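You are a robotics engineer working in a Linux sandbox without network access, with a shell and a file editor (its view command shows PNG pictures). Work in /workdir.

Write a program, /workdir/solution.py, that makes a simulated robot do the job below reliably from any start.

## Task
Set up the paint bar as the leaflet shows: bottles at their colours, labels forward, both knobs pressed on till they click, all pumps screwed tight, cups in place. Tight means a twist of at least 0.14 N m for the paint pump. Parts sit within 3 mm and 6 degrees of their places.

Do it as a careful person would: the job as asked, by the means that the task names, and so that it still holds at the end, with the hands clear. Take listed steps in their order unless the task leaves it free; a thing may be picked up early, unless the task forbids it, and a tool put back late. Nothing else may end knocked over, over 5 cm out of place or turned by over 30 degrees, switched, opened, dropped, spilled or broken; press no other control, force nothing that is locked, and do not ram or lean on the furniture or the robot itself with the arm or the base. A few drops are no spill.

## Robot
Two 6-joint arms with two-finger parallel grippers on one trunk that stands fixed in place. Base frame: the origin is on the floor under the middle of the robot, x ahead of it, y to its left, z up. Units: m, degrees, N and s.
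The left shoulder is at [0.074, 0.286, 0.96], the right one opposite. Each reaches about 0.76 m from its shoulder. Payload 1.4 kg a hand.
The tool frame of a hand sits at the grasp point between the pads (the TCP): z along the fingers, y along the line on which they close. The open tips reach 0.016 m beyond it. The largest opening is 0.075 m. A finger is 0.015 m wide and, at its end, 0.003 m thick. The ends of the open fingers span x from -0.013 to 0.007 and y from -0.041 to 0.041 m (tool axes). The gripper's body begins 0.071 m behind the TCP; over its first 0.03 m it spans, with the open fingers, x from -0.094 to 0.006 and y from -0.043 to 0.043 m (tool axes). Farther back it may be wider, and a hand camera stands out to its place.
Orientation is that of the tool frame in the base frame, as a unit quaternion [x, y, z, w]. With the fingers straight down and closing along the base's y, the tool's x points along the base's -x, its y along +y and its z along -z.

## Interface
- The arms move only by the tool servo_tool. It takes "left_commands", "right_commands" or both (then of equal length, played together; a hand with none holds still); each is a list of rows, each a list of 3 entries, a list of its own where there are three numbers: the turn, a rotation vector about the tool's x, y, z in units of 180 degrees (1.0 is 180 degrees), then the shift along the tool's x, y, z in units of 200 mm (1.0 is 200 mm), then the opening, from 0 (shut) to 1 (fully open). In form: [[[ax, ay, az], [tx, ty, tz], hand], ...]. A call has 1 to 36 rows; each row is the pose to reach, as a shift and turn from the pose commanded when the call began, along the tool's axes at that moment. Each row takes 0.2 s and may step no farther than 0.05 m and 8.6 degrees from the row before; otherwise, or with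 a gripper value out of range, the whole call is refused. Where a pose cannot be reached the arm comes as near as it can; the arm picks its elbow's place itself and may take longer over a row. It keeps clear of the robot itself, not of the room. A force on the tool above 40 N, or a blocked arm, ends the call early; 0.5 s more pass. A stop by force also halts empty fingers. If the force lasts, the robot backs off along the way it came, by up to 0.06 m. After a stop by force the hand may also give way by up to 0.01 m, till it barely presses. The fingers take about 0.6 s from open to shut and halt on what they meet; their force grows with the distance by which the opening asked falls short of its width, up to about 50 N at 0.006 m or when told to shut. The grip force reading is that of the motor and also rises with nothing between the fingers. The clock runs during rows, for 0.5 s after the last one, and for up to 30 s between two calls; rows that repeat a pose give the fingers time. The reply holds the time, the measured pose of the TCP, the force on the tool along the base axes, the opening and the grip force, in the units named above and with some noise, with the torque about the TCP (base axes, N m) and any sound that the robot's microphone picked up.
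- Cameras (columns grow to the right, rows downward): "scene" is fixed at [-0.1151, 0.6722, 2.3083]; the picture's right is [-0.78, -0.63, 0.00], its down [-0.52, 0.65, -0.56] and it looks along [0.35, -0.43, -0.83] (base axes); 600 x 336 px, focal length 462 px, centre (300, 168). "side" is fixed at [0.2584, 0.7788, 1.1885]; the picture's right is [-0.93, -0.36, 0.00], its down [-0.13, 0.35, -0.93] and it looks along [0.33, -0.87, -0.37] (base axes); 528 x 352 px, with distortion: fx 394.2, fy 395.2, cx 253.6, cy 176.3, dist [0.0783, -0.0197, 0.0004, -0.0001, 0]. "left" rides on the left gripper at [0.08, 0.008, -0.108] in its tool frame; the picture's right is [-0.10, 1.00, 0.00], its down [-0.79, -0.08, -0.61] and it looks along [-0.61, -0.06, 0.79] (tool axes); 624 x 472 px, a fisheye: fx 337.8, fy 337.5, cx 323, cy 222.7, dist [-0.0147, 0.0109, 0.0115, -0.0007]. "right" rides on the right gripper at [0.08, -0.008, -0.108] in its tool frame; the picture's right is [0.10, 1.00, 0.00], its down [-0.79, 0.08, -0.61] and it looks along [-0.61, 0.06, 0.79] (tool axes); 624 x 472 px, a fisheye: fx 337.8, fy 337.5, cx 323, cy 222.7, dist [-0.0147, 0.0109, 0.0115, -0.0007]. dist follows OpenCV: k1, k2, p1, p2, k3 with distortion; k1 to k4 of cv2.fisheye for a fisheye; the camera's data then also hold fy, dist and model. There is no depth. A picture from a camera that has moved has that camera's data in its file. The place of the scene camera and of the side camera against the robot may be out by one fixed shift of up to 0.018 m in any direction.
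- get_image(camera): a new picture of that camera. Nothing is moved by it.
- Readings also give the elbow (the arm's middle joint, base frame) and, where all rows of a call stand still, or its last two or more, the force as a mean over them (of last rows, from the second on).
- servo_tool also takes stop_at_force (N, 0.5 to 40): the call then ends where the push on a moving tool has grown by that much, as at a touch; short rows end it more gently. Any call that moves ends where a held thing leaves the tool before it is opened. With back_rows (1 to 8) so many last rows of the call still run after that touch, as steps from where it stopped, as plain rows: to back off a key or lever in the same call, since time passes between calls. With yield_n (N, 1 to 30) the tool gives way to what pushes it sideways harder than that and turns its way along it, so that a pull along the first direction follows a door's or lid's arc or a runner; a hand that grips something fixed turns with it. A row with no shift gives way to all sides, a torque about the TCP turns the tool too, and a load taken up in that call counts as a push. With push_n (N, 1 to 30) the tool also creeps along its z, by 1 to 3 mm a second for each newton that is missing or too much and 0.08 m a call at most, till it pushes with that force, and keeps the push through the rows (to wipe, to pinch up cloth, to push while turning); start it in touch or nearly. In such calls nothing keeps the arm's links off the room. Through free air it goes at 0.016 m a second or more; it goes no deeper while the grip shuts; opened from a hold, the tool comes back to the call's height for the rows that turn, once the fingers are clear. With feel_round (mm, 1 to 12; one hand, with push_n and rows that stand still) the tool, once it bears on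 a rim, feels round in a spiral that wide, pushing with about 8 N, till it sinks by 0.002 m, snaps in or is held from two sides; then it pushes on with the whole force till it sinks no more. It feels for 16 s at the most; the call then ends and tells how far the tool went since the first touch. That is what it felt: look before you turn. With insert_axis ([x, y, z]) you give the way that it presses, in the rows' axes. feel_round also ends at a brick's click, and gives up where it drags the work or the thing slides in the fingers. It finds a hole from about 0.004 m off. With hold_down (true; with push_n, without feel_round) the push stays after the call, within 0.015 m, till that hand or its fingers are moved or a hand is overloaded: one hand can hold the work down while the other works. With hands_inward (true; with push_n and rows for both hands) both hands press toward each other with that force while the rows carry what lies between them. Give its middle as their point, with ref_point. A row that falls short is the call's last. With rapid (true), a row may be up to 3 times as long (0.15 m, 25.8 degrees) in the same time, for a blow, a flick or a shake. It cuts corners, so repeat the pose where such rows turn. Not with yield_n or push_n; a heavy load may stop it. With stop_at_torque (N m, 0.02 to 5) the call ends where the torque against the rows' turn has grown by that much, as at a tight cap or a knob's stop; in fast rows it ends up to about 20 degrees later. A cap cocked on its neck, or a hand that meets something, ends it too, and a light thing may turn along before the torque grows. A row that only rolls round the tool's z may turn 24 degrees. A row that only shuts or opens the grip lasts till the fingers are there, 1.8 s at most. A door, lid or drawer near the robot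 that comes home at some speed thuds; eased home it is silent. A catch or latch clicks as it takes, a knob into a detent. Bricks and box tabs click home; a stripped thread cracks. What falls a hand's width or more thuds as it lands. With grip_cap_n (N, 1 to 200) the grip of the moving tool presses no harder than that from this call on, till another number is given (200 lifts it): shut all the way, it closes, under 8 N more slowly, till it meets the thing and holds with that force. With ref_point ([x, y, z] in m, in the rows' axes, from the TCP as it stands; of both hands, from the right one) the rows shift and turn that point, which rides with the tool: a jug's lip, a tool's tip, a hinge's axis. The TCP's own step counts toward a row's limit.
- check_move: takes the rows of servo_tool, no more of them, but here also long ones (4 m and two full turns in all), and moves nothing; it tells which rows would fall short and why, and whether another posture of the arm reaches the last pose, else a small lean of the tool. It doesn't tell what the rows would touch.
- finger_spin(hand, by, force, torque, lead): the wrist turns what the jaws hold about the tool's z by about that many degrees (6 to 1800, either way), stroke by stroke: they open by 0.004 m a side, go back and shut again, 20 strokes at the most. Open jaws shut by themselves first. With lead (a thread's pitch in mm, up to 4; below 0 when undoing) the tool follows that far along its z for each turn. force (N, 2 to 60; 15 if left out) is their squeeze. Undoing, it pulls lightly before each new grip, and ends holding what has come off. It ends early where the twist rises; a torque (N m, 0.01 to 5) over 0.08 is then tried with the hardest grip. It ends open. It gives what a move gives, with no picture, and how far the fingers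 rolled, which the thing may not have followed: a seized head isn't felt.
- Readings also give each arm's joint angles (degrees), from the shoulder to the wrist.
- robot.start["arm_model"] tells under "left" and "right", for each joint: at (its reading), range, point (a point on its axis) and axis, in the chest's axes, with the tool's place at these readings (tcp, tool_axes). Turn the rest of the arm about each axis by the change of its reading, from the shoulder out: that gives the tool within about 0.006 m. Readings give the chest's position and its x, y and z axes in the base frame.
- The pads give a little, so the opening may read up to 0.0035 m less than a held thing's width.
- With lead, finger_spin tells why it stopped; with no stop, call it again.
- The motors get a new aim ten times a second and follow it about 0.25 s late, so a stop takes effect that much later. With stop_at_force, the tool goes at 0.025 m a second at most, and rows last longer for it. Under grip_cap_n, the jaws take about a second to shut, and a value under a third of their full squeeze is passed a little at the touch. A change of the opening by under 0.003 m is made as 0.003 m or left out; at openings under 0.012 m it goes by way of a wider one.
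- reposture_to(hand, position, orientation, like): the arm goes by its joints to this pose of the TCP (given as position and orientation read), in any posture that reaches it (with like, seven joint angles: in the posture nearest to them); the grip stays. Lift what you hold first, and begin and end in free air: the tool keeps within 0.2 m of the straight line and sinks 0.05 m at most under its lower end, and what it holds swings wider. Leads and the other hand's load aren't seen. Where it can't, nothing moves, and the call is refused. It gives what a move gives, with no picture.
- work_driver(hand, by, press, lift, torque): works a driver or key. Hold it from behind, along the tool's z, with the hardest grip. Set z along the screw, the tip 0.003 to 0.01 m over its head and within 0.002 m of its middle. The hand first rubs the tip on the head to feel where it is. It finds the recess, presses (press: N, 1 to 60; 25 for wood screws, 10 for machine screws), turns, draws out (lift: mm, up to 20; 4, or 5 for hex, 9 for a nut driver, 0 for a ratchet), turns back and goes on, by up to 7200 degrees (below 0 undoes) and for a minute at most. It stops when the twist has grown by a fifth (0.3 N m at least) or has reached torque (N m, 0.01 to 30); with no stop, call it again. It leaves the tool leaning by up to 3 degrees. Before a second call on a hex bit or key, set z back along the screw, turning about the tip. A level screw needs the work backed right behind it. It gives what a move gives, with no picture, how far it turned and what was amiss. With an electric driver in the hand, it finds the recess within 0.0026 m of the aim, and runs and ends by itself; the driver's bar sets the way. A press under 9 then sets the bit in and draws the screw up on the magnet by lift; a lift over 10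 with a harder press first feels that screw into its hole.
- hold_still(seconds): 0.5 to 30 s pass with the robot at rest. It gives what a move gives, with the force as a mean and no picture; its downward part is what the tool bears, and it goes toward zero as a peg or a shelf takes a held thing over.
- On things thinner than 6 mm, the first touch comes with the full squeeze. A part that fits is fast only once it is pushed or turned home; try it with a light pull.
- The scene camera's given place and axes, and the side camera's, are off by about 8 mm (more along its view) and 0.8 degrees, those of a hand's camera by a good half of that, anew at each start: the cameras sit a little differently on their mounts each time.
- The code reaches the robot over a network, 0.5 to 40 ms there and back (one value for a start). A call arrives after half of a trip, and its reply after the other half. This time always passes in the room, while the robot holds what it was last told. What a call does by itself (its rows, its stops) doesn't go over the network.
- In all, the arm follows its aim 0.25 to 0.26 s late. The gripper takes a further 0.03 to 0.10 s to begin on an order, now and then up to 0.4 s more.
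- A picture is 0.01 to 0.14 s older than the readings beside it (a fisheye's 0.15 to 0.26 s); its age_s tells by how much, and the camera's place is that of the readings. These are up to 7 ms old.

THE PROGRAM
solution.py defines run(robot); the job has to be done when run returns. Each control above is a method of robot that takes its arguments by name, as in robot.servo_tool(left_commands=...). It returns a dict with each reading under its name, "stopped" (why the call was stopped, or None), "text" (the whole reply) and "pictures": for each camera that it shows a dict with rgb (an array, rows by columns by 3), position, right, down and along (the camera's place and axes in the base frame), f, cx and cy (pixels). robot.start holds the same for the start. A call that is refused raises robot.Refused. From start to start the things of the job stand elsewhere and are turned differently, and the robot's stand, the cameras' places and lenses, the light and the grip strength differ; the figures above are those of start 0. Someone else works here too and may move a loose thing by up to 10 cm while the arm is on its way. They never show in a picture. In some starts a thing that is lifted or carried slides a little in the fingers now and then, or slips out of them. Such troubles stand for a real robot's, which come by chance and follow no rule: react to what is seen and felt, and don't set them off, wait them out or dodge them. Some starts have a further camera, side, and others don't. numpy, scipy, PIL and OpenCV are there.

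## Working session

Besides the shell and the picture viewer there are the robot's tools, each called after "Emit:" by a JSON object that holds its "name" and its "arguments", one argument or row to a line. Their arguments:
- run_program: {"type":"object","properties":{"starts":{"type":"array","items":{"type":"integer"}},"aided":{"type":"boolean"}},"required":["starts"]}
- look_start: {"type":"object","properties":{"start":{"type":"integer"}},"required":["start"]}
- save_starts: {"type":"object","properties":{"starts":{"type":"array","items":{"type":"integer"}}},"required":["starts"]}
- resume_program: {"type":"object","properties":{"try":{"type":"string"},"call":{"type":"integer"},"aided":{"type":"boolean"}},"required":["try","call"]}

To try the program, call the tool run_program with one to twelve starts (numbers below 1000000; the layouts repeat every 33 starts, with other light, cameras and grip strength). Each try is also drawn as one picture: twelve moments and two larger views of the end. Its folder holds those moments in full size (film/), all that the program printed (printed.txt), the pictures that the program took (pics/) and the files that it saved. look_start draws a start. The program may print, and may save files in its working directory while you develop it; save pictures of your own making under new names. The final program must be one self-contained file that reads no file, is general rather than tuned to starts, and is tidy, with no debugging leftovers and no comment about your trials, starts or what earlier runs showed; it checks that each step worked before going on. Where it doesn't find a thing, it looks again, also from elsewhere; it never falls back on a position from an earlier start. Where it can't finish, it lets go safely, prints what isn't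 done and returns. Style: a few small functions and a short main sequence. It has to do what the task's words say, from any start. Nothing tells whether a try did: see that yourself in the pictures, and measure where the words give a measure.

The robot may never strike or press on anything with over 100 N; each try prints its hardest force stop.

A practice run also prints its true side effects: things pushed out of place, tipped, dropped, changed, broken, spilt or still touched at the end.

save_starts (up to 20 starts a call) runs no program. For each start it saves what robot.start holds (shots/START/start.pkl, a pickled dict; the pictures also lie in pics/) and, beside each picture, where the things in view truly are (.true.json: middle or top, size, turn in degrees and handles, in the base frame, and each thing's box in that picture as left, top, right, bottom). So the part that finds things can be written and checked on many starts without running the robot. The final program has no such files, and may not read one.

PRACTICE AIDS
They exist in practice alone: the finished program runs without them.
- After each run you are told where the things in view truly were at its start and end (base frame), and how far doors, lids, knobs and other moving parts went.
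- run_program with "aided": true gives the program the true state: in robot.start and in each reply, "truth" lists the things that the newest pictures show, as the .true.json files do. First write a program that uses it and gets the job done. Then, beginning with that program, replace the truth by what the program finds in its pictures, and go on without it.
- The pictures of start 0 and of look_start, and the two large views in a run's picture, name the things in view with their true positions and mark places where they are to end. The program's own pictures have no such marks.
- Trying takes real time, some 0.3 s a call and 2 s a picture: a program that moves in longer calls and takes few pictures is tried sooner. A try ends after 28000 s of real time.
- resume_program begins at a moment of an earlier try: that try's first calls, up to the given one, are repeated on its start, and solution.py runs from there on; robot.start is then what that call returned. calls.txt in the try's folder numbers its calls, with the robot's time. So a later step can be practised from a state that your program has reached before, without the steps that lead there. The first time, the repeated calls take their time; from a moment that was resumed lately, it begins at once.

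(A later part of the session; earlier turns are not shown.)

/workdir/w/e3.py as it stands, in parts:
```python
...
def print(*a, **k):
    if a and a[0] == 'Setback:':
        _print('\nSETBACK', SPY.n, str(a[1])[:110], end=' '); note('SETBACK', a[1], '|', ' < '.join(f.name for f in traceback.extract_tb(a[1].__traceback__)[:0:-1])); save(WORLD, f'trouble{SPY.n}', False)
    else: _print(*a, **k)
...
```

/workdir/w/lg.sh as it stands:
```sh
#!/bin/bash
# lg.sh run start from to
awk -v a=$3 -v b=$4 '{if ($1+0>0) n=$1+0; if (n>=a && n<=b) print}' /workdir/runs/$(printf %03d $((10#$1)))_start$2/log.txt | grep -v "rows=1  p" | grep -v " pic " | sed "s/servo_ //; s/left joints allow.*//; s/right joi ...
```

Emit:
{"name": "run_program", "arguments": {
  "starts": [54,59,61,62,63,33,31,32,39,42],
  "aided": true
}}

```text
start 54: the program ran to its end; ended at 2489 s after 1756 calls; force stops 0; side effects: none; picture: runs/022_start54/film.png
truly, at the start (base frame, m): paint bar base middle [0.562, 0.024, 0.816], turned -92.0 degrees; white paint bottle middle [0.616, 0.309, 0.814], turned -171.0 degrees; portion cup middle [0.46, 0.413, 0.762], turned -90.0 degrees; yellow paint bottle middle [0.535, 0.325, 0.814], turned -94.0 degrees; portion cup middle [0.46, 0.333, 0.762], turned -90.0 degrees; red paint bottle middle [0.715, 0.374, 0.808], turned -93.0 degrees; portion cup middle [0.373, 0.443, 0.762], turned -65.0 degrees; blue paint bottle middle [0.563, 0.423, 0.814], turned -74.0 degrees; portion cup middle [0.371, 0.301, 0.762], turned 149.0 degrees; neck plate middle [0.509, -0.206, 0.758], turned 2.0 degrees; cup rail middle [0.51, 0.237, 0.754], turned 0.0 degrees; paint pump middle [0.419, -0.408, 0.755], turned -8.0 degrees; paint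 pump middle [0.484, -0.369, 0.823], turned 2.0 degrees; paint pump middle [0.556, -0.366, 0.823], turned 2.0 degrees; paint pump middle [0.677, -0.322, 0.762], turned -102.0 degrees; post knob middle [0.364, -0.287, 0.755], turned -44.0 degrees
truly, at the end (base frame, m): paint bar base middle [0.394, 0.014, 0.816], turned -90.0 degrees; white paint bottle middle [0.425, 0.113, 0.816], turned -91.0 degrees; portion cup middle [0.366, -0.019, 0.778], turned -44.0 degrees; yellow paint bottle middle [0.425, 0.047, 0.816], turned -91.0 degrees; portion cup middle [0.366, -0.085, 0.778], turned -141.0 degrees; red paint bottle middle [0.425, -0.019, 0.816], turned -91.0 degrees; portion cup middle [0.366, 0.047, 0.778], turned -29.0 degrees; blue paint bottle middle [0.426, -0.085, 0.816], turned -91.0 degrees; portion cup middle [0.365, 0.113, 0.778], turned -63.0 degrees; neck plate middle [0.425, 0.014, 0.861], turned 90.0 degrees; cup rail middle [0.367, 0.014, 0.766], turned 90.0 degrees; paint pump middle [0.421, -0.082, 0.842], turned -119.0 degrees; paint pump middle [0.43, 0.113, 0.842], turned 93.0 degrees; paint pump middle [0.43, 0.046, 0.842], turned 76.0 degrees; paint pump middle [0.429, -0.015, 0.842], turned 135.0 degrees; post knob middle [0.425, 0.157, 0.881], turned 140.0 degrees
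su66 
SETBACK 119 the white is not to be seen over its seat missing [('pump', 1)] wh263 ye308 re363 bl412 pl462 kn541 kn605 pu791 
SETBACK 962 the fingers missed the pump missing [('pump', 1)] pu1093 pu1307 
SETBACK 1307 no pump is to be seen pu1533 ra1578 cu1627 cu1671 cu1708 cu1753 en1756 
undone [] cpu 166

start 59: the program ran to its end; ended at 2521 s after 1677 calls; force stops 0; side effects: none; picture: runs/022_start59/film.png
truly, at the start (base frame, m): paint bar base middle [0.557, -0.088, 0.816], turned -90.0 degrees; white paint bottle middle [0.625, 0.225, 0.814], turned -85.0 degrees; portion cup middle [0.46, 0.313, 0.762], turned -90.0 degrees; yellow paint bottle middle [0.535, 0.225, 0.814], turned -94.0 degrees; portion cup middle [0.46, 0.233, 0.762], turned -90.0 degrees; red paint bottle middle [0.625, 0.313, 0.814], turned -87.0 degrees; portion cup middle [0.361, 0.305, 0.762], turned -99.0 degrees; blue paint bottle middle [0.535, 0.313, 0.814], turned -96.0 degrees; portion cup middle [0.381, 0.204, 0.762], turned 115.0 degrees; neck plate middle [0.511, -0.298, 0.758], turned 0.0 degrees; cup rail middle [0.51, 0.137, 0.754], turned 0.0 degrees; paint pump middle [0.369, -0.408, 0.761], turned 72.0 degrees; paint pump middle [0.442, -0.486, 0.758], turned -73.0 degrees; paint pump middle [0.554, -0.404, 0.761], turned 54.0 degrees; paint pump middle [0.686, -0.462, 0.761], turned -39.0 degrees; post knob middle [0.369, -0.365, 0.755], turned -94.0 degrees
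truly, at the end (base frame, m): paint bar base middle [0.396, -0.082, 0.816], turned -90.0 degrees; white paint bottle middle [0.427, 0.017, 0.816], turned -92.0 degrees; portion cup middle [0.369, -0.115, 0.778], turned -59.0 degrees; yellow paint bottle middle [0.427, -0.049, 0.816], turned -92.0 degrees; portion cup middle [0.369, -0.18, 0.778], turned -146.0 degrees; red paint bottle middle [0.427, -0.115, 0.816], turned -92.0 degrees; portion cup middle [0.368, -0.049, 0.778], turned 12.0 degrees; blue paint bottle middle [0.427, -0.181, 0.816], turned -92.0 degrees; portion cup middle [0.368, 0.018, 0.778], turned -117.0 degrees; neck plate middle [0.427, -0.082, 0.861], turned 90.0 degrees; cup rail middle [0.368, -0.081, 0.766], turned 90.0 degrees; paint pump middle [0.426, 0.022, 0.842], turned -172.0 degrees; paint pump middle [0.431, -0.111, 0.842], turned 131.0 degrees; paint pump middle [0.429, -0.044, 0.842], turned 154.0 degrees; paint pump middle [0.432, -0.182, 0.842], turned 80.0 degrees; post knob middle [0.427, 0.061, 0.881], turned -147.0 degrees
missing [('pump', 1)] su100 wh172 ye212 re250 bl299 pl347 kn409 kn512 pu736 pu949 pu1206 
SETBACK 1206 no pump is to be seen pu1468 ra1512 cu1557 cu1596 cu1634 cu1674 en1677 
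undone [] cpu 173

start 61: the program ran to its end; ended at 2176 s after 1562 calls; force stops 0; side effects: none; picture: runs/022_start61/film.png
truly, at the start (base frame, m): paint bar base middle [0.505, -0.083, 0.816], turned 178.0 degrees; white paint bottle middle [0.725, 0.327, 0.808], turned -176.0 degrees; portion cup middle [0.46, 0.363, 0.762], turned -90.0 degrees; yellow paint bottle middle [0.553, 0.262, 0.814], turned 96.0 degrees; portion cup middle [0.46, 0.283, 0.762], turned -90.0 degrees; red paint bottle middle [0.625, 0.363, 0.814], turned -87.0 degrees; portion cup middle [0.377, 0.338, 0.762], turned 73.0 degrees; blue paint bottle middle [0.534, 0.391, 0.814], turned -11.0 degrees; portion cup middle [0.39, 0.283, 0.762], turned -90.0 degrees; neck plate middle [0.511, -0.248, 0.758], turned 0.0 degrees; cup rail middle [0.468, 0.155, 0.754], turned 164.0 degrees; paint pump middle [0.407, -0.41, 0.823], turned 0.0 degrees; paint pump middle [0.479, -0.41, 0.823], turned 0.0 degrees; paint pump middle [0.587, -0.381, 0.761], turned 112.0 degrees; paint pump middle [0.711, -0.397, 0.755], turned 180.0 degrees; post knob middle [0.367, -0.33, 0.755], turned -177.0 degrees
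truly, at the end (base frame, m): paint bar base middle [0.407, -0.032, 0.816], turned -90.0 degrees; white paint bottle middle [0.438, 0.068, 0.816], turned -91.0 degrees; portion cup middle [0.381, -0.13, 0.778], turned -43.0 degrees; yellow paint bottle middle [0.438, 0.001, 0.816], turned -91.0 degrees; portion cup middle [0.38, -0.065, 0.778], turned -41.0 degrees; red paint bottle middle [0.438, -0.065, 0.816], turned -91.0 degrees; portion cup middle [0.38, 0.0, 0.778], turned 153.0 degrees; blue paint bottle middle [0.439, -0.131, 0.816], turned -91.0 degrees; portion cup middle [0.379, 0.068, 0.778], turned -5.0 degrees; neck plate middle [0.439, -0.032, 0.861], turned 90.0 degrees; cup rail middle [0.38, -0.032, 0.766], turned 90.0 degrees; paint pump middle [0.436, 0.062, 0.842], turned -16.0 degrees; paint pump middle [0.443, -0.001, 0.842], turned 67.0 degrees; paint pump middle [0.441, -0.06, 0.842], turned 154.0 degrees; paint pump middle [0.439, -0.125, 0.842], turned 172.0 degrees; post knob middle [0.437, 0.111, 0.881], turned -146.0 degrees
su50 wh163 ye223 re267 bl311 pl350 kn440 kn583 pu753 pu931 pu1105 
SETBACK 1161 the pump is not where it was pu1356 ra1395 cu1434 cu1479 cu1518 cu1559 en1562 
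undone [] cpu 156

start 62: the program ran to its end; ended at 2346 s after 1670 calls; force stops 0; side effects: none; picture: runs/022_start62/film.png
truly, at the start (base frame, m): paint bar base middle [0.519, -0.111, 0.816], turned 169.0 degrees; white paint bottle middle [0.72, 0.26, 0.808], turned -139.0 degrees; portion cup middle [0.448, 0.313, 0.762], turned -4.0 degrees; yellow paint bottle middle [0.532, 0.219, 0.814], turned -93.0 degrees; portion cup middle [0.457, 0.226, 0.762], turned -89.0 degrees; red paint bottle middle [0.621, 0.309, 0.814], turned -86.0 degrees; portion cup middle [0.363, 0.318, 0.762], turned -115.0 degrees; blue paint bottle middle [0.547, 0.335, 0.814], turned 122.0 degrees; portion cup middle [0.387, 0.225, 0.762], turned -89.0 degrees; neck plate middle [0.511, -0.298, 0.758], turned 0.0 degrees; cup rail middle [0.467, 0.134, 0.754], turned -2.0 degrees; paint pump middle [0.39, -0.492, 0.761], turned 100.0 degrees; paint pump middle [0.479, -0.46, 0.823], turned 0.0 degrees; paint pump middle [0.554, -0.424, 0.761], turned -45.0 degrees; paint pump middle [0.734, -0.447, 0.755], turned -22.0 degrees; post knob middle [0.425, -0.362, 0.755], turned 112.0 degrees
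truly, at the end (base frame, m): paint bar base middle [0.406, -0.085, 0.816], turned -91.0 degrees; white paint bottle middle [0.438, 0.014, 0.816], turned -92.0 degrees; portion cup middle [0.377, -0.117, 0.778], turned 45.0 degrees; yellow paint bottle middle [0.437, -0.052, 0.816], turned -92.0 degrees; portion cup middle [0.378, -0.182, 0.778], turned -140.0 degrees; red paint bottle middle [0.436, -0.118, 0.816], turned -92.0 degrees; portion cup middle [0.379, -0.051, 0.778], turned 1.0 degrees; blue paint bottle middle [0.436, -0.184, 0.816], turned -92.0 degrees; portion cup middle [0.38, 0.015, 0.778], turned 35.0 degrees; neck plate middle [0.437, -0.085, 0.861], turned 90.0 degrees; cup rail middle [0.378, -0.084, 0.766], turned -91.0 degrees; paint pump middle [0.439, -0.047, 0.842], turned 159.0 degrees; paint pump middle [0.443, 0.014, 0.842], turned 91.0 degrees; paint pump middle [0.439, -0.113, 0.842], turned 149.0 degrees; paint pump middle [0.431, -0.183, 0.842], turned -98.0 degrees; post knob middle [0.435, -0.228, 0.881], turned -149.0 degrees
su50 wh127 ye171 re209 bl293 pl329 kn386 kn456 pu625 pu841 pu1035 
SETBACK 1061 the right arm finds no free way 
SETBACK 1091 there is no room for the pump 
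SETBACK 1123 there is no room for the pump 
SETBACK 1174 the pump is not where it was pu1455 ra1507 cu1545 cu1585 cu1629 cu1667 en1670 
undone [] cpu 224

start 63: the program ran to its end; ended at 2221 s after 1511 calls; force stops 0; side effects: none; picture: runs/022_start63/film.png
truly, at the start (base frame, m): paint bar base middle [0.576, 0.072, 0.816], turned -89.0 degrees; white paint bottle middle [0.719, 0.362, 0.808], turned -176.0 degrees; portion cup middle [0.46, 0.463, 0.762], turned -90.0 degrees; yellow paint bottle middle [0.535, 0.375, 0.814], turned -94.0 degrees; portion cup middle [0.46, 0.383, 0.762], turned -90.0 degrees; red paint bottle middle [0.723, 0.454, 0.808], turned 58.0 degrees; portion cup middle [0.398, 0.462, 0.762], turned 56.0 degrees; blue paint bottle middle [0.535, 0.463, 0.814], turned -96.0 degrees; portion cup middle [0.39, 0.383, 0.762], turned -90.0 degrees; neck plate middle [0.511, -0.148, 0.758], turned 0.0 degrees; cup rail middle [0.51, 0.287, 0.754], turned 0.0 degrees; paint pump middle [0.387, -0.257, 0.761], turned 85.0 degrees; paint pump middle [0.442, -0.362, 0.753], turned -77.0 degrees; paint pump middle [0.624, -0.343, 0.755], turned -12.0 degrees; paint pump middle [0.665, -0.259, 0.761], turned -126.0 degrees; post knob middle [0.405, -0.217, 0.761], turned -90.0 degrees
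truly, at the end (base frame, m): paint bar base middle [0.396, 0.069, 0.816], turned -90.0 degrees; white paint bottle middle [0.427, 0.168, 0.816], turned -92.0 degrees; portion cup middle [0.367, 0.037, 0.778], turned -46.0 degrees; yellow paint bottle middle [0.427, 0.102, 0.816], turned -92.0 degrees; portion cup middle [0.368, -0.029, 0.778], turned -144.0 degrees; red paint bottle middle [0.427, 0.036, 0.816], turned -91.0 degrees; portion cup middle [0.367, 0.102, 0.778], turned 119.0 degrees; blue paint bottle middle [0.427, -0.03, 0.816], turned -92.0 degrees; portion cup middle [0.368, 0.17, 0.778], turned 47.0 degrees; neck plate middle [0.427, 0.069, 0.861], turned 90.0 degrees; cup rail middle [0.368, 0.069, 0.766], turned -90.0 degrees; paint pump middle [0.426, 0.107, 0.842], turned -179.0 degrees; paint pump middle [0.432, 0.166, 0.842], turned 72.0 degrees; paint pump middle [0.43, -0.027, 0.842], turned 135.0 degrees; paint pump middle [0.43, 0.04, 0.842], turned 141.0 degrees; post knob middle [0.427, 0.212, 0.881], turned -5.0 degrees
su50 wh120 ye157 re246 bl296 pl337 kn412 kn471 pu657 pu869 pu1135 pu1314 ra1357 cu1394 cu1431 cu1469 cu1507 en1511 
undone [] cpu 136

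start 33: the program ran to its end; ended at 2270 s after 1616 calls; force stops 0; side effects: none; picture: runs/022_start33/film.png
truly, at the start (base frame, m): paint bar base middle [0.553, -0.079, 0.816], turned -95.0 degrees; white paint bottle middle [0.726, 0.201, 0.808], turned -83.0 degrees; portion cup middle [0.46, 0.313, 0.762], turned -90.0 degrees; yellow paint bottle middle [0.535, 0.225, 0.814], turned -94.0 degrees; portion cup middle [0.457, 0.204, 0.762], turned 136.0 degrees; red paint bottle middle [0.717, 0.285, 0.808], turned -167.0 degrees; portion cup middle [0.39, 0.313, 0.762], turned -90.0 degrees; blue paint bottle middle [0.535, 0.313, 0.814], turned -96.0 degrees; portion cup middle [0.372, 0.199, 0.762], turned 154.0 degrees; neck plate middle [0.511, -0.309, 0.758], turned 2.0 degrees; cup rail middle [0.51, 0.137, 0.754], turned 0.0 degrees; paint pump middle [0.424, -0.411, 0.761], turned -14.0 degrees; paint pump middle [0.486, -0.473, 0.823], turned 2.0 degrees; paint pump middle [0.591, -0.43, 0.761], turned -67.0 degrees; paint pump middle [0.727, -0.374, 0.755], turned -25.0 degrees; post knob middle [0.463, -0.357, 0.755], turned 37.0 degrees
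truly, at the end (base frame, m): paint bar base middle [0.407, -0.086, 0.816], turned -89.0 degrees; white paint bottle middle [0.437, 0.013, 0.816], turned -91.0 degrees; portion cup middle [0.379, -0.118, 0.778], turned -44.0 degrees; yellow paint bottle middle [0.438, -0.053, 0.816], turned -91.0 degrees; portion cup middle [0.38, -0.184, 0.778], turned 91.0 degrees; red paint bottle middle [0.438, -0.118, 0.816], turned -91.0 degrees; portion cup middle [0.378, -0.052, 0.778], turned 0.0 degrees; blue paint bottle middle [0.439, -0.185, 0.816], turned -91.0 degrees; portion cup middle [0.378, 0.014, 0.778], turned -96.0 degrees; neck plate middle [0.439, -0.086, 0.861], turned 91.0 degrees; cup rail middle [0.379, -0.085, 0.766], turned 91.0 degrees; paint pump middle [0.44, -0.048, 0.843], turned 151.0 degrees; paint pump middle [0.441, 0.01, 0.842], turned 47.0 degrees; paint pump middle [0.441, -0.114, 0.842], turned 144.0 degrees; paint pump middle [0.434, -0.183, 0.842], turned -111.0 degrees; post knob middle [0.439, -0.229, 0.881], turned -88.0 degrees
su50 
SETBACK 102 the white is not to be seen over its seat wh221 ye262 re342 bl386 pl422 kn512 kn578 
SETBACK 742 the left arm was stopped in row 10 (left hand): the held thing left the tool; the commanded pose is now the me pu817 pu1008 pu1202 pu1402 ra1441 cu1487 cu1534 cu1572 cu1613 en1616 
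undone [] cpu 139

start 31: the program ran to its end; ended at 1428 s after 863 calls; force stops 0; side effects: none; picture: runs/022_start31/film.png
truly, at the start (base frame, m): paint bar base middle [0.544, -0.029, 0.816], turned -87.0 degrees; white paint bottle middle [0.709, 0.206, 0.808], turned -97.0 degrees; portion cup middle [0.44, 0.364, 0.762], turned -90.0 degrees; yellow paint bottle middle [0.515, 0.276, 0.814], turned -94.0 degrees; portion cup middle [0.438, 0.26, 0.762], turned 87.0 degrees; red paint bottle middle [0.719, 0.368, 0.808], turned 49.0 degrees; portion cup middle [0.368, 0.343, 0.762], turned 174.0 degrees; blue paint bottle middle [0.515, 0.364, 0.814], turned -96.0 degrees; portion cup middle [0.37, 0.284, 0.762], turned -90.0 degrees; neck plate middle [0.496, -0.258, 0.758], turned -3.0 degrees; cup rail middle [0.491, 0.188, 0.754], turned 0.0 degrees; paint pump middle [0.383, -0.414, 0.823], turned -3.0 degrees; paint pump middle [0.455, -0.418, 0.823], turned -3.0 degrees; paint pump middle [0.527, -0.422, 0.823], turned -3.0 degrees; paint pump middle [0.61, -0.356, 0.76], turned -177.0 degrees; post knob middle [0.431, -0.323, 0.755], turned 91.0 degrees
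truly, at the end (base frame, m): paint bar base middle [0.404, -0.041, 0.816], turned -90.0 degrees; white paint bottle middle [0.434, 0.058, 0.816], turned -89.0 degrees; portion cup middle [0.44, 0.364, 0.762], turned -90.0 degrees; yellow paint bottle middle [0.502, 0.05, 0.809], turned -96.0 degrees; portion cup middle [0.438, 0.26, 0.762], turned 87.0 degrees; red paint bottle middle [0.719, 0.368, 0.808], turned 49.0 degrees; portion cup middle [0.368, 0.343, 0.762], turned 174.0 degrees; blue paint bottle middle [0.515, 0.364, 0.814], turned -96.0 degrees; portion cup middle [0.37, 0.284, 0.762], turned -90.0 degrees; neck plate middle [0.496, -0.258, 0.758], turned -3.0 degrees; cup rail middle [0.491, 0.188, 0.754], turned 0.0 degrees; paint pump middle [0.383, -0.414, 0.823], turned -3.0 degrees; paint pump middle [0.455, -0.418, 0.823], turned -3.0 degrees; paint pump middle [0.527, -0.422, 0.823], turned -3.0 degrees; paint pump middle [0.61, -0.356, 0.76], turned -177.0 degrees; post knob middle [0.431, -0.323, 0.755], turned 91.0 degrees
su50 wh123 
SETBACK 141 the left arm was stopped in row 10 (left hand): the held thing left the tool; the commanded pose is now the me missing [('yellow', 1)] 
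SETBACK 235 no yellow is to be seen missing [('yellow', 1)] 
SETBACK 325 no yellow is to be seen missing [('yellow', 1)] 
SETBACK 411 no yellow is to be seen missing [('yellow', 1)] 
SETBACK 503 no yellow is to be seen missing [('yellow', 1)] 
SETBACK 593 no yellow is to be seen missing [('yellow', 1)] 
SETBACK 685 no yellow is to be seen missing [('yellow', 1)] 
SETBACK 773 no yellow is to be seen missing [('yellow', 1)] 
SETBACK 863 no yellow is to be seen en863 
undone ['yellow', 'red', 'blue', 'plate', 'knob', 'knob', 'pump', 'pump', 'pump', 'pump', 'rail', 'cup', 'cup', 'cup', 'cup'] cpu 164

start 32: the program ran to its end; ended at 2454 s after 1665 calls; force stops 0; side effects: none; picture: runs/022_start32/film.png
truly, at the start (base frame, m): paint bar base middle [0.451, -0.086, 0.816], turned -162.0 degrees; white paint bottle middle [0.56, 0.219, 0.814], turned 37.0 degrees; portion cup middle [0.41, 0.313, 0.762], turned -90.0 degrees; yellow paint bottle middle [0.485, 0.225, 0.814], turned -94.0 degrees; portion cup middle [0.41, 0.233, 0.762], turned -90.0 degrees; red paint bottle middle [0.581, 0.32, 0.814], turned -91.0 degrees; portion cup middle [0.34, 0.313, 0.762], turned -90.0 degrees; blue paint bottle middle [0.485, 0.313, 0.814], turned -96.0 degrees; portion cup middle [0.34, 0.233, 0.762], turned -90.0 degrees; neck plate middle [0.461, -0.298, 0.758], turned 0.0 degrees; cup rail middle [0.46, 0.137, 0.754], turned 0.0 degrees; paint pump middle [0.319, -0.49, 0.754], turned 19.0 degrees; paint pump middle [0.499, -0.496, 0.761], turned -121.0 degrees; paint pump middle [0.512, -0.4, 0.761], turned 24.0 degrees; paint pump middle [0.649, -0.473, 0.758], turned 8.0 degrees; post knob middle [0.376, -0.374, 0.755], turned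 94.0 degrees
truly, at the end (base frame, m): paint bar base middle [0.41, -0.081, 0.816], turned -90.0 degrees; white paint bottle middle [0.442, 0.018, 0.816], turned -90.0 degrees; portion cup middle [0.383, -0.114, 0.778], turned -27.0 degrees; yellow paint bottle middle [0.441, -0.048, 0.816], turned -91.0 degrees; portion cup middle [0.383, -0.18, 0.778], turned -148.0 degrees; red paint bottle middle [0.441, -0.114, 0.816], turned -91.0 degrees; portion cup middle [0.383, -0.048, 0.778], turned 2.0 degrees; blue paint bottle middle [0.441, -0.18, 0.816], turned -91.0 degrees; portion cup middle [0.382, 0.019, 0.778], turned -9.0 degrees; neck plate middle [0.441, -0.082, 0.861], turned 90.0 degrees; cup rail middle [0.383, -0.08, 0.766], turned -90.0 degrees; paint pump middle [0.443, 0.023, 0.842], turned 168.0 degrees; paint pump middle [0.441, -0.043, 0.842], turned -175.0 degrees; paint pump middle [0.443, -0.109, 0.842], turned 153.0 degrees; paint pump middle [0.446, -0.179, 0.842], turned 101.0 degrees; post knob middle [0.441, 0.062, 0.881], turned -179.0 degrees
missing [('pump', 1)] su104 wh164 ye207 re249 bl302 pl340 kn407 kn506 pu682 pu862 pu1066 
SETBACK 1066 no pump is to be seen pu1330 
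SETBACK 1371 the left arm has met something ra1454 
SETBACK 1461 the cup is not where it was cu1550 cu1588 cu1625 cu1662 en1665 
undone [] cpu 185

start 39: the program ran to its end; ended at 2630 s after 1770 calls; force stops 0; side effects: none; picture: runs/022_start39/film.png
truly, at the start (base frame, m): paint bar base middle [0.505, -0.075, 0.816], turned 87.0 degrees; white paint bottle middle [0.705, 0.211, 0.808], turned -26.0 degrees; portion cup middle [0.44, 0.313, 0.762], turned -90.0 degrees; yellow paint bottle middle [0.547, 0.206, 0.814], turned -22.0 degrees; portion cup middle [0.422, 0.214, 0.762], turned -177.0 degrees; red paint bottle middle [0.724, 0.292, 0.808], turned -104.0 degrees; portion cup middle [0.354, 0.276, 0.762], turned -6.0 degrees; blue paint bottle middle [0.534, 0.322, 0.814], turned -4.0 degrees; portion cup middle [0.36, 0.198, 0.762], turned 115.0 degrees; neck plate middle [0.521, -0.293, 0.758], turned -1.0 degrees; cup rail middle [0.49, 0.137, 0.754], turned 0.0 degrees; paint pump middle [0.397, -0.514, 0.758], turned -112.0 degrees; paint pump middle [0.487, -0.455, 0.823], turned -1.0 degrees; paint pump middle [0.546, -0.481, 0.761], turned 91.0 degrees; paint pump middle [0.693, -0.426, 0.757], turned -9.0 degrees; post knob middle [0.345, -0.334, 0.749], turned 120.0 degrees
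truly, at the end (base frame, m): paint bar base middle [0.403, -0.08, 0.816], turned -90.0 degrees; white paint bottle middle [0.435, 0.019, 0.816], turned -90.0 degrees; portion cup middle [0.44, 0.313, 0.762], turned -90.0 degrees; yellow paint bottle middle [0.434, -0.047, 0.816], turned -92.0 degrees; portion cup middle [0.422, 0.214, 0.762], turned -177.0 degrees; red paint bottle middle [0.434, -0.113, 0.816], turned -92.0 degrees; portion cup middle [0.354, 0.276, 0.762], turned -6.0 degrees; blue paint bottle middle [0.433, -0.179, 0.816], turned -90.0 degrees; portion cup middle [0.36, 0.198, 0.762], turned 115.0 degrees; neck plate middle [0.435, -0.081, 0.861], turned 90.0 degrees; cup rail middle [0.49, 0.137, 0.754], turned 0.0 degrees; paint pump middle [0.438, -0.044, 0.842], turned 129.0 degrees; paint pump middle [0.44, 0.017, 0.842], turned 72.0 degrees; paint pump middle [0.436, -0.108, 0.842], turned 155.0 degrees; paint pump middle [0.693, -0.426, 0.757], turned -9.0 degrees; post knob middle [0.435, 0.063, 0.881], turned 77.0 degrees
missing [('pump', 1)] su103 wh183 ye227 re267 bl315 pl355 kn452 kn533 pu735 pu951 pu1152 
SETBACK 1152 no pump is to be seen missing [('pump', 1)] 
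SETBACK 1258 no pump is to be seen missing [('pump', 1)] 
SETBACK 1359 no pump is to be seen missing [('pump', 1)] 
SETBACK 1462 no pump is to be seen 
SETBACK 1541 there is no way to take the pump 
SETBACK 1606 there is no way to take the pump 
SETBACK 1661 there is no way to take the pump 
SETBACK 1715 there is no way to take the pump 
SETBACK 1769 there is no way to take the pump en1770 
undone ['pump', 'rail', 'cup', 'cup', 'cup', 'cup'] cpu 200

start 42: the program ran to its end; ended at 2254 s after 1581 calls; force stops 0; side effects: none; picture: runs/022_start42/film.png
truly, at the start (base frame, m): paint bar base middle [0.556, 0.023, 0.816], turned -86.0 degrees; white paint bottle middle [0.712, 0.333, 0.808], turned -109.0 degrees; portion cup middle [0.46, 0.413, 0.762], turned -90.0 degrees; yellow paint bottle middle [0.544, 0.237, 0.814], turned 170.0 degrees; portion cup middle [0.46, 0.333, 0.762], turned -90.0 degrees; red paint bottle middle [0.712, 0.416, 0.808], turned 9.0 degrees; portion cup middle [0.368, 0.42, 0.762], turned 88.0 degrees; blue paint bottle middle [0.562, 0.408, 0.814], turned 93.0 degrees; portion cup middle [0.39, 0.333, 0.762], turned -90.0 degrees; neck plate middle [0.511, -0.198, 0.758], turned 0.0 degrees; cup rail middle [0.395, 0.156, 0.752], turned 79.0 degrees; paint pump middle [0.396, -0.317, 0.76], turned -77.0 degrees; paint pump middle [0.464, -0.395, 0.761], turned 101.0 degrees; paint pump middle [0.618, -0.395, 0.761], turned -124.0 degrees; paint pump middle [0.677, -0.32, 0.762], turned -106.0 degrees; post knob middle [0.405, -0.267, 0.761], turned -90.0 degrees
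truly, at the end (base frame, m): paint bar base middle [0.412, 0.021, 0.816], turned -89.0 degrees; white paint bottle middle [0.441, 0.12, 0.816], turned -90.0 degrees; portion cup middle [0.385, -0.013, 0.778], turned -9.0 degrees; yellow paint bottle middle [0.442, 0.054, 0.816], turned -90.0 degrees; portion cup middle [0.386, -0.079, 0.778], turned -122.0 degrees; red paint bottle middle [0.444, -0.012, 0.816], turned -90.0 degrees; portion cup middle [0.382, 0.119, 0.778], turned 158.0 degrees; blue paint bottle middle [0.445, -0.078, 0.816], turned -90.0 degrees; portion cup middle [0.383, 0.054, 0.778], turned -43.0 degrees; neck plate middle [0.444, 0.021, 0.861], turned 91.0 degrees; cup rail middle [0.384, 0.021, 0.766], turned 91.0 degrees; paint pump middle [0.44, 0.126, 0.842], turned -173.0 degrees; paint pump middle [0.442, 0.06, 0.842], turned -177.0 degrees; paint pump middle [0.446, -0.007, 0.842], turned 155.0 degrees; paint pump middle [0.44, -0.077, 0.842], turned -96.0 degrees; post knob middle [0.44, 0.164, 0.881], turned 10.0 degrees
su50 wh141 ye179 re272 bl331 pl390 kn452 kn540 pu730 pu925 
SETBACK 971 the pump is not where it was pu1200 pu1380 ra1425 cu1469 cu1506 cu1543 cu1578 en1581 
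undone [] cpu 167
```

```bash
cd /workdir/w; W=200 ./lg.sh 22 31 132 146 | cut -c1-200; ls ../runs/022_start31/pics | head -50 | tr '\n' ' '; grep -a "^[0-9]* pic" ../runs/022_start31/log.txt | sed -n 25,70p | tr '\n' ' '
```

```text
# look 133 l yel 0.58/97(1)
134 t=172.8 l rows=3 p=[513.7 275.8 877.1] F=[-0.7, -0.6, -0.2] w=50.0 err=[-1.4 -0.4 -0.6] 0.4 
135 t=173.7 l rows=2 p=[514.9 275.7 877.7] F=[-1.0, 0.0, -0.2] w=50.0 err=[-0.2 -0.6 -0.1] 0.2 
136 t=174.8 l rows=1 {'grip_cap_n': 200} p=[517. 276.2 878.5] F=[-0.1, 1.1, 0.4] w=23.0 
137 t=176.4 l rows=5 p=[520.4 277.3 908. ] F=[-0.6, 0.1, -3.0] w=23.0 err=[ 3.4 1.1 -0.5] 0.4 
# look 139 l yel 0.62/78(1)
# width 23.0 yellow true [-318. 114. 102.] yaw -4 tilt 0 z [0.774, 0.91] | mine [-318.9 114. 102.5] yaw -2.0 tilt 0.4
140 t=178.9 l rows=3 p=[545.3 259.5 930.5] F=[-0.7, 0.0, -2.6] w=23.0 err=[ 0.6 -1.7 7.6] 1.0 
141 t=181.3 l rows=11 p=[537.4 -6.8 934.9] F=[-2.6, 1.9, -1.5] w=0.0 stopped in row 10 (left hand): the held thing left the tool; the comma err=[12.1 13.4 12.6] 2.9 
# SETBACK the left arm was stopped in row 10 (left hand): the held thing left the tool; the commanded pose is now the measured one | take_stop < play < follow < _f < travel < insert < install
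# [trouble141] call 141 t=181 cpu=30
142 t=182.3 l rows=1 {'grip_cap_n': 200} p=[537.2 -7.2 935.4] F=[0.5, 0.3, 0.4] w=38.2 
143 t=183.6 l rows=4 p=[516.2 -0.2 967.8] F=[1.3, -0.7, 0.6] w=38.2 err=[-0.3 -1.1 -0.9] 0.2 
# look 145 l yel 0.07/96!(3)
146 t=189.2 l rows=21 p=[ 266.4 474.5 1028.2] F=[0.1, 0.1, 0.4] w=38.2 err=[-0.4 0.9 -1.8] 0.7 
000_left.json 000_left.png 000_right.json 000_right.png 000_scene.json 000_scene.png 000_side.json 000_side.png 006_left.json 006_left.png 009_left.json 009_left.png 013_left.json 013_left.png 016_left.json 016_left.png 020_left.json 020_left.png 023_left.json 023_left.png 027_left.json 027_left.png 030_left.json 030_left.png 034_right.json 034_right.png 037_right.json 037_right.png 041_right.json 041_right.png 044_right.json 044_right.png 048_right.json 048_right.png 051_right.json 051_right.png 055_right.json 055_right.png 058_right.json 058_right.png 065_right.json 065_right.png 069_right.json 069_right.png 085_right.json 085_right.png 094_left.json 094_left.png 098_left.json 098_left.png 102 pic left 104 pic right 106 pic left 108 pic right 117 pic left 119 pic right 123 pic right 129 pic left 133 pic left 139 pic left 145 pic left 150 pic left 153 pic left 156 pic left 159 pic left 162 pic left 165 pic left 168 pic left 171 pic left 175 pic right 178 pic right 181 pic right 184 pic right 187 pic right 190 pic right 193 pic right 196 pic right 200 pic left 204 pic left 207 pic right 210 pic left 214 pic left 218 pic left 221 pic right 223 pic left 226 pic left 230 pic left 233 pic right 235 pic left 238 pic left 241 pic left 244 pic left 247 pic left 250 pic left 253 pic left 256 pic left 
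```

View /workdir/runs/022_start31/film.png

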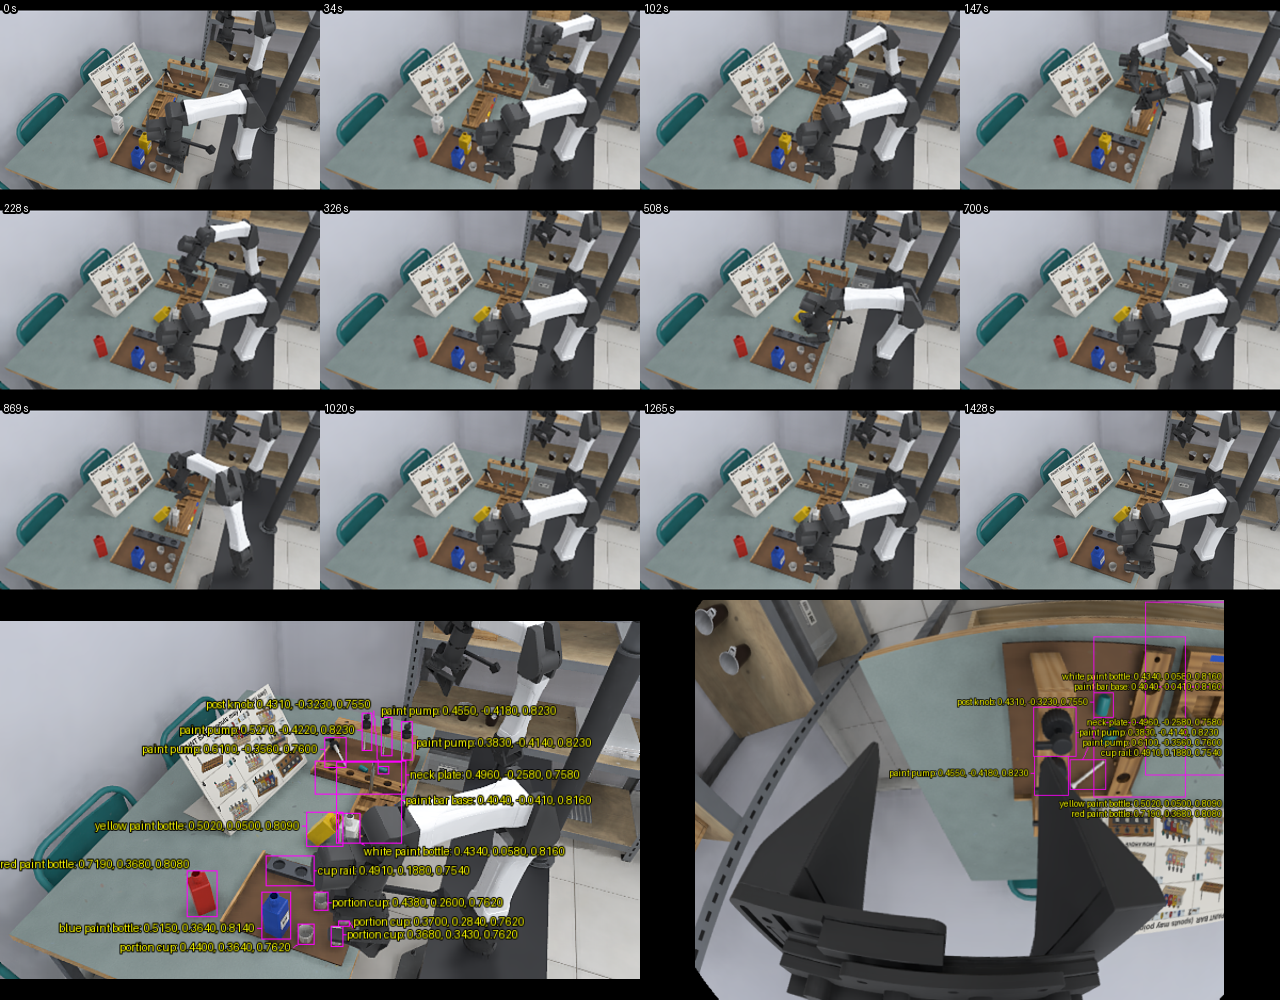

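```bash
cd /workdir/w; ls ../runs/022_start31/pics | awk -F_ '$1>141' | grep png | tr '\n' ' '; ls ../runs/022_start31/film; python - <<'EOF'
import cv2,glob,numpy as np
fs=sorted(glob.glob('/workdir/runs/022_start31/film/*'))
im=cv2.imread(fs[-1]) if fs[-1].endswith(('png','jpg')) else None
print(fs[-1],im.shape)
im=cv2.imread([f for f in fs if f.endswith(('png','jpg'))][6]); print(im.shape); h,w=im.shape[:2]
cv2.imwrite('a.png',cv2.resize(im[int(h*.4):int(h*.75),int(w*.4):int(w*.65)],None,fx=5,fy=5,interpolation=cv2.INTER_CUBIC))
EOF
```

```text
144_right.png 151_left.png 155_left.png 162_left.png 169_left.png 175_left.png 178_left.png 181_left.png 184_left.png 188_left.png 191_left.png 194_left.png 198_left.png 202_right.png 205_right.png 208_right.png 212_right.png 215_right.png 218_right.png 221_right.png 225_right.png 229_left.png 234_left.png 237_right.png 241_left.png 246_left.png 250_left.png 254_right.png 256_left.png 259_left.png 264_left.png 267_right.png 269_left.png 273_left.png 276_left.png 279_left.png 282_left.png 285_left.png 288_left.png 292_left.png 295_left.png 299_right.png 302_right.png 305_right.png 308_right.png 312_right.png 315_right.png 318_right.png 321_right.png 326_left.png 330_left.png 335_left.png 338_left.png 341_left.png 346_left.png 349_left.png 352_left.png 357_left.png 361_left.png 364_right.png 366_left.png 370_left.png 373_left.png 376_left.png 379_left.png 382_left.png 385_left.png 388_left.png 391_left.png 395_right.png 399_right.png 402_right.png 405_right.png 408_right.png 411_right.png 414_right.png 417_right.png 422_left.png 426_left.png 429_right.png 431_right.png 435_left.png 439_left.png 442_left.png 444_right.png 447_left.png 452_left.png 455_right.png 457_left.png 460_left.png 463_left.png 466_left.png 469_left.png 473_left.png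 476_left.png 479_left.png 482_left.png 486_right.png 489_right.png 492_right.png 495_right.png 498_right.png 501_right.png 504_right.png 507_right.png 512_left.png 516_left.png 519_right.png 522_left.png 527_left.png 531_left.png 534_right.png 537_left.png 542_left.png 546_left.png 549_left.png 552_right.png 556_left.png 559_left.png 562_left.png 565_left.png 569_left.png 572_left.png 575_left.png 578_left.png 582_right.png 585_right.png 588_right.png 591_right.png 594_right.png 597_right.png 600_right.png 603_right.png 608_left.png 612_right.png 615_right.png 618_left.png 622_left.png 627_left.png 630_right.png 632_left.png 635_right.png 639_left.png 642_right.png 645_right.png 650_left.png 653_left.png 656_left.png 659_left.png 662_left.png 665_left.png 668_left.png 671_left.png 675_right.png 678_right.png 681_right.png 684_right.png 687_right.png 690_right.png 693_right.png 696_right.png 701_left.png 705_left.png 709_right.png 712_left.png 715_left.png 720_left.png 723_left.png 726_left.png 730_left.png 734_left.png 737_right.png 740_right.png 745_left.png 748_left.png 751_left.png 754_left.png 757_left.png 760_left.png 763_left.png 766_left.png 770_right.png 773_right.png 776_right.png 779_right.png 782_right.png 785_right.png 788_right.png 791_right.png 795_right.png 800_left.png 804_left.png 807_left.png 810_left.png 814_left.png 817_right.png 819_left.png 822_left.png 827_left.png 830_right.png 832_left.png 835_left.png 838_left.png 841_left.png 844_left.png 847_left.png 850_left.png 853_left.png 856_left.png 860_right.png 863_right.png 866_right.png 869_right.png 872_right.png 875_right.png 878_right.png 881_right.png 886_left.png 890_left.png 893_right.png 896_left.png 900_left.png 904_left.png 907_left.png 909_right.png 913_left.png 917_right.png 920_left.png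 923_right.png 00_0s.png
01_34s.png
02_102s.png
03_147s.png
04_228s.png
05_326s.png
06_508s.png
07_700s.png
08_869s.png
09_1020s.png
10_1265s.png
11_1428s.png
/workdir/runs/022_start31/film/11_1428s.png (400, 640, 3)
(400, 640, 3)
```

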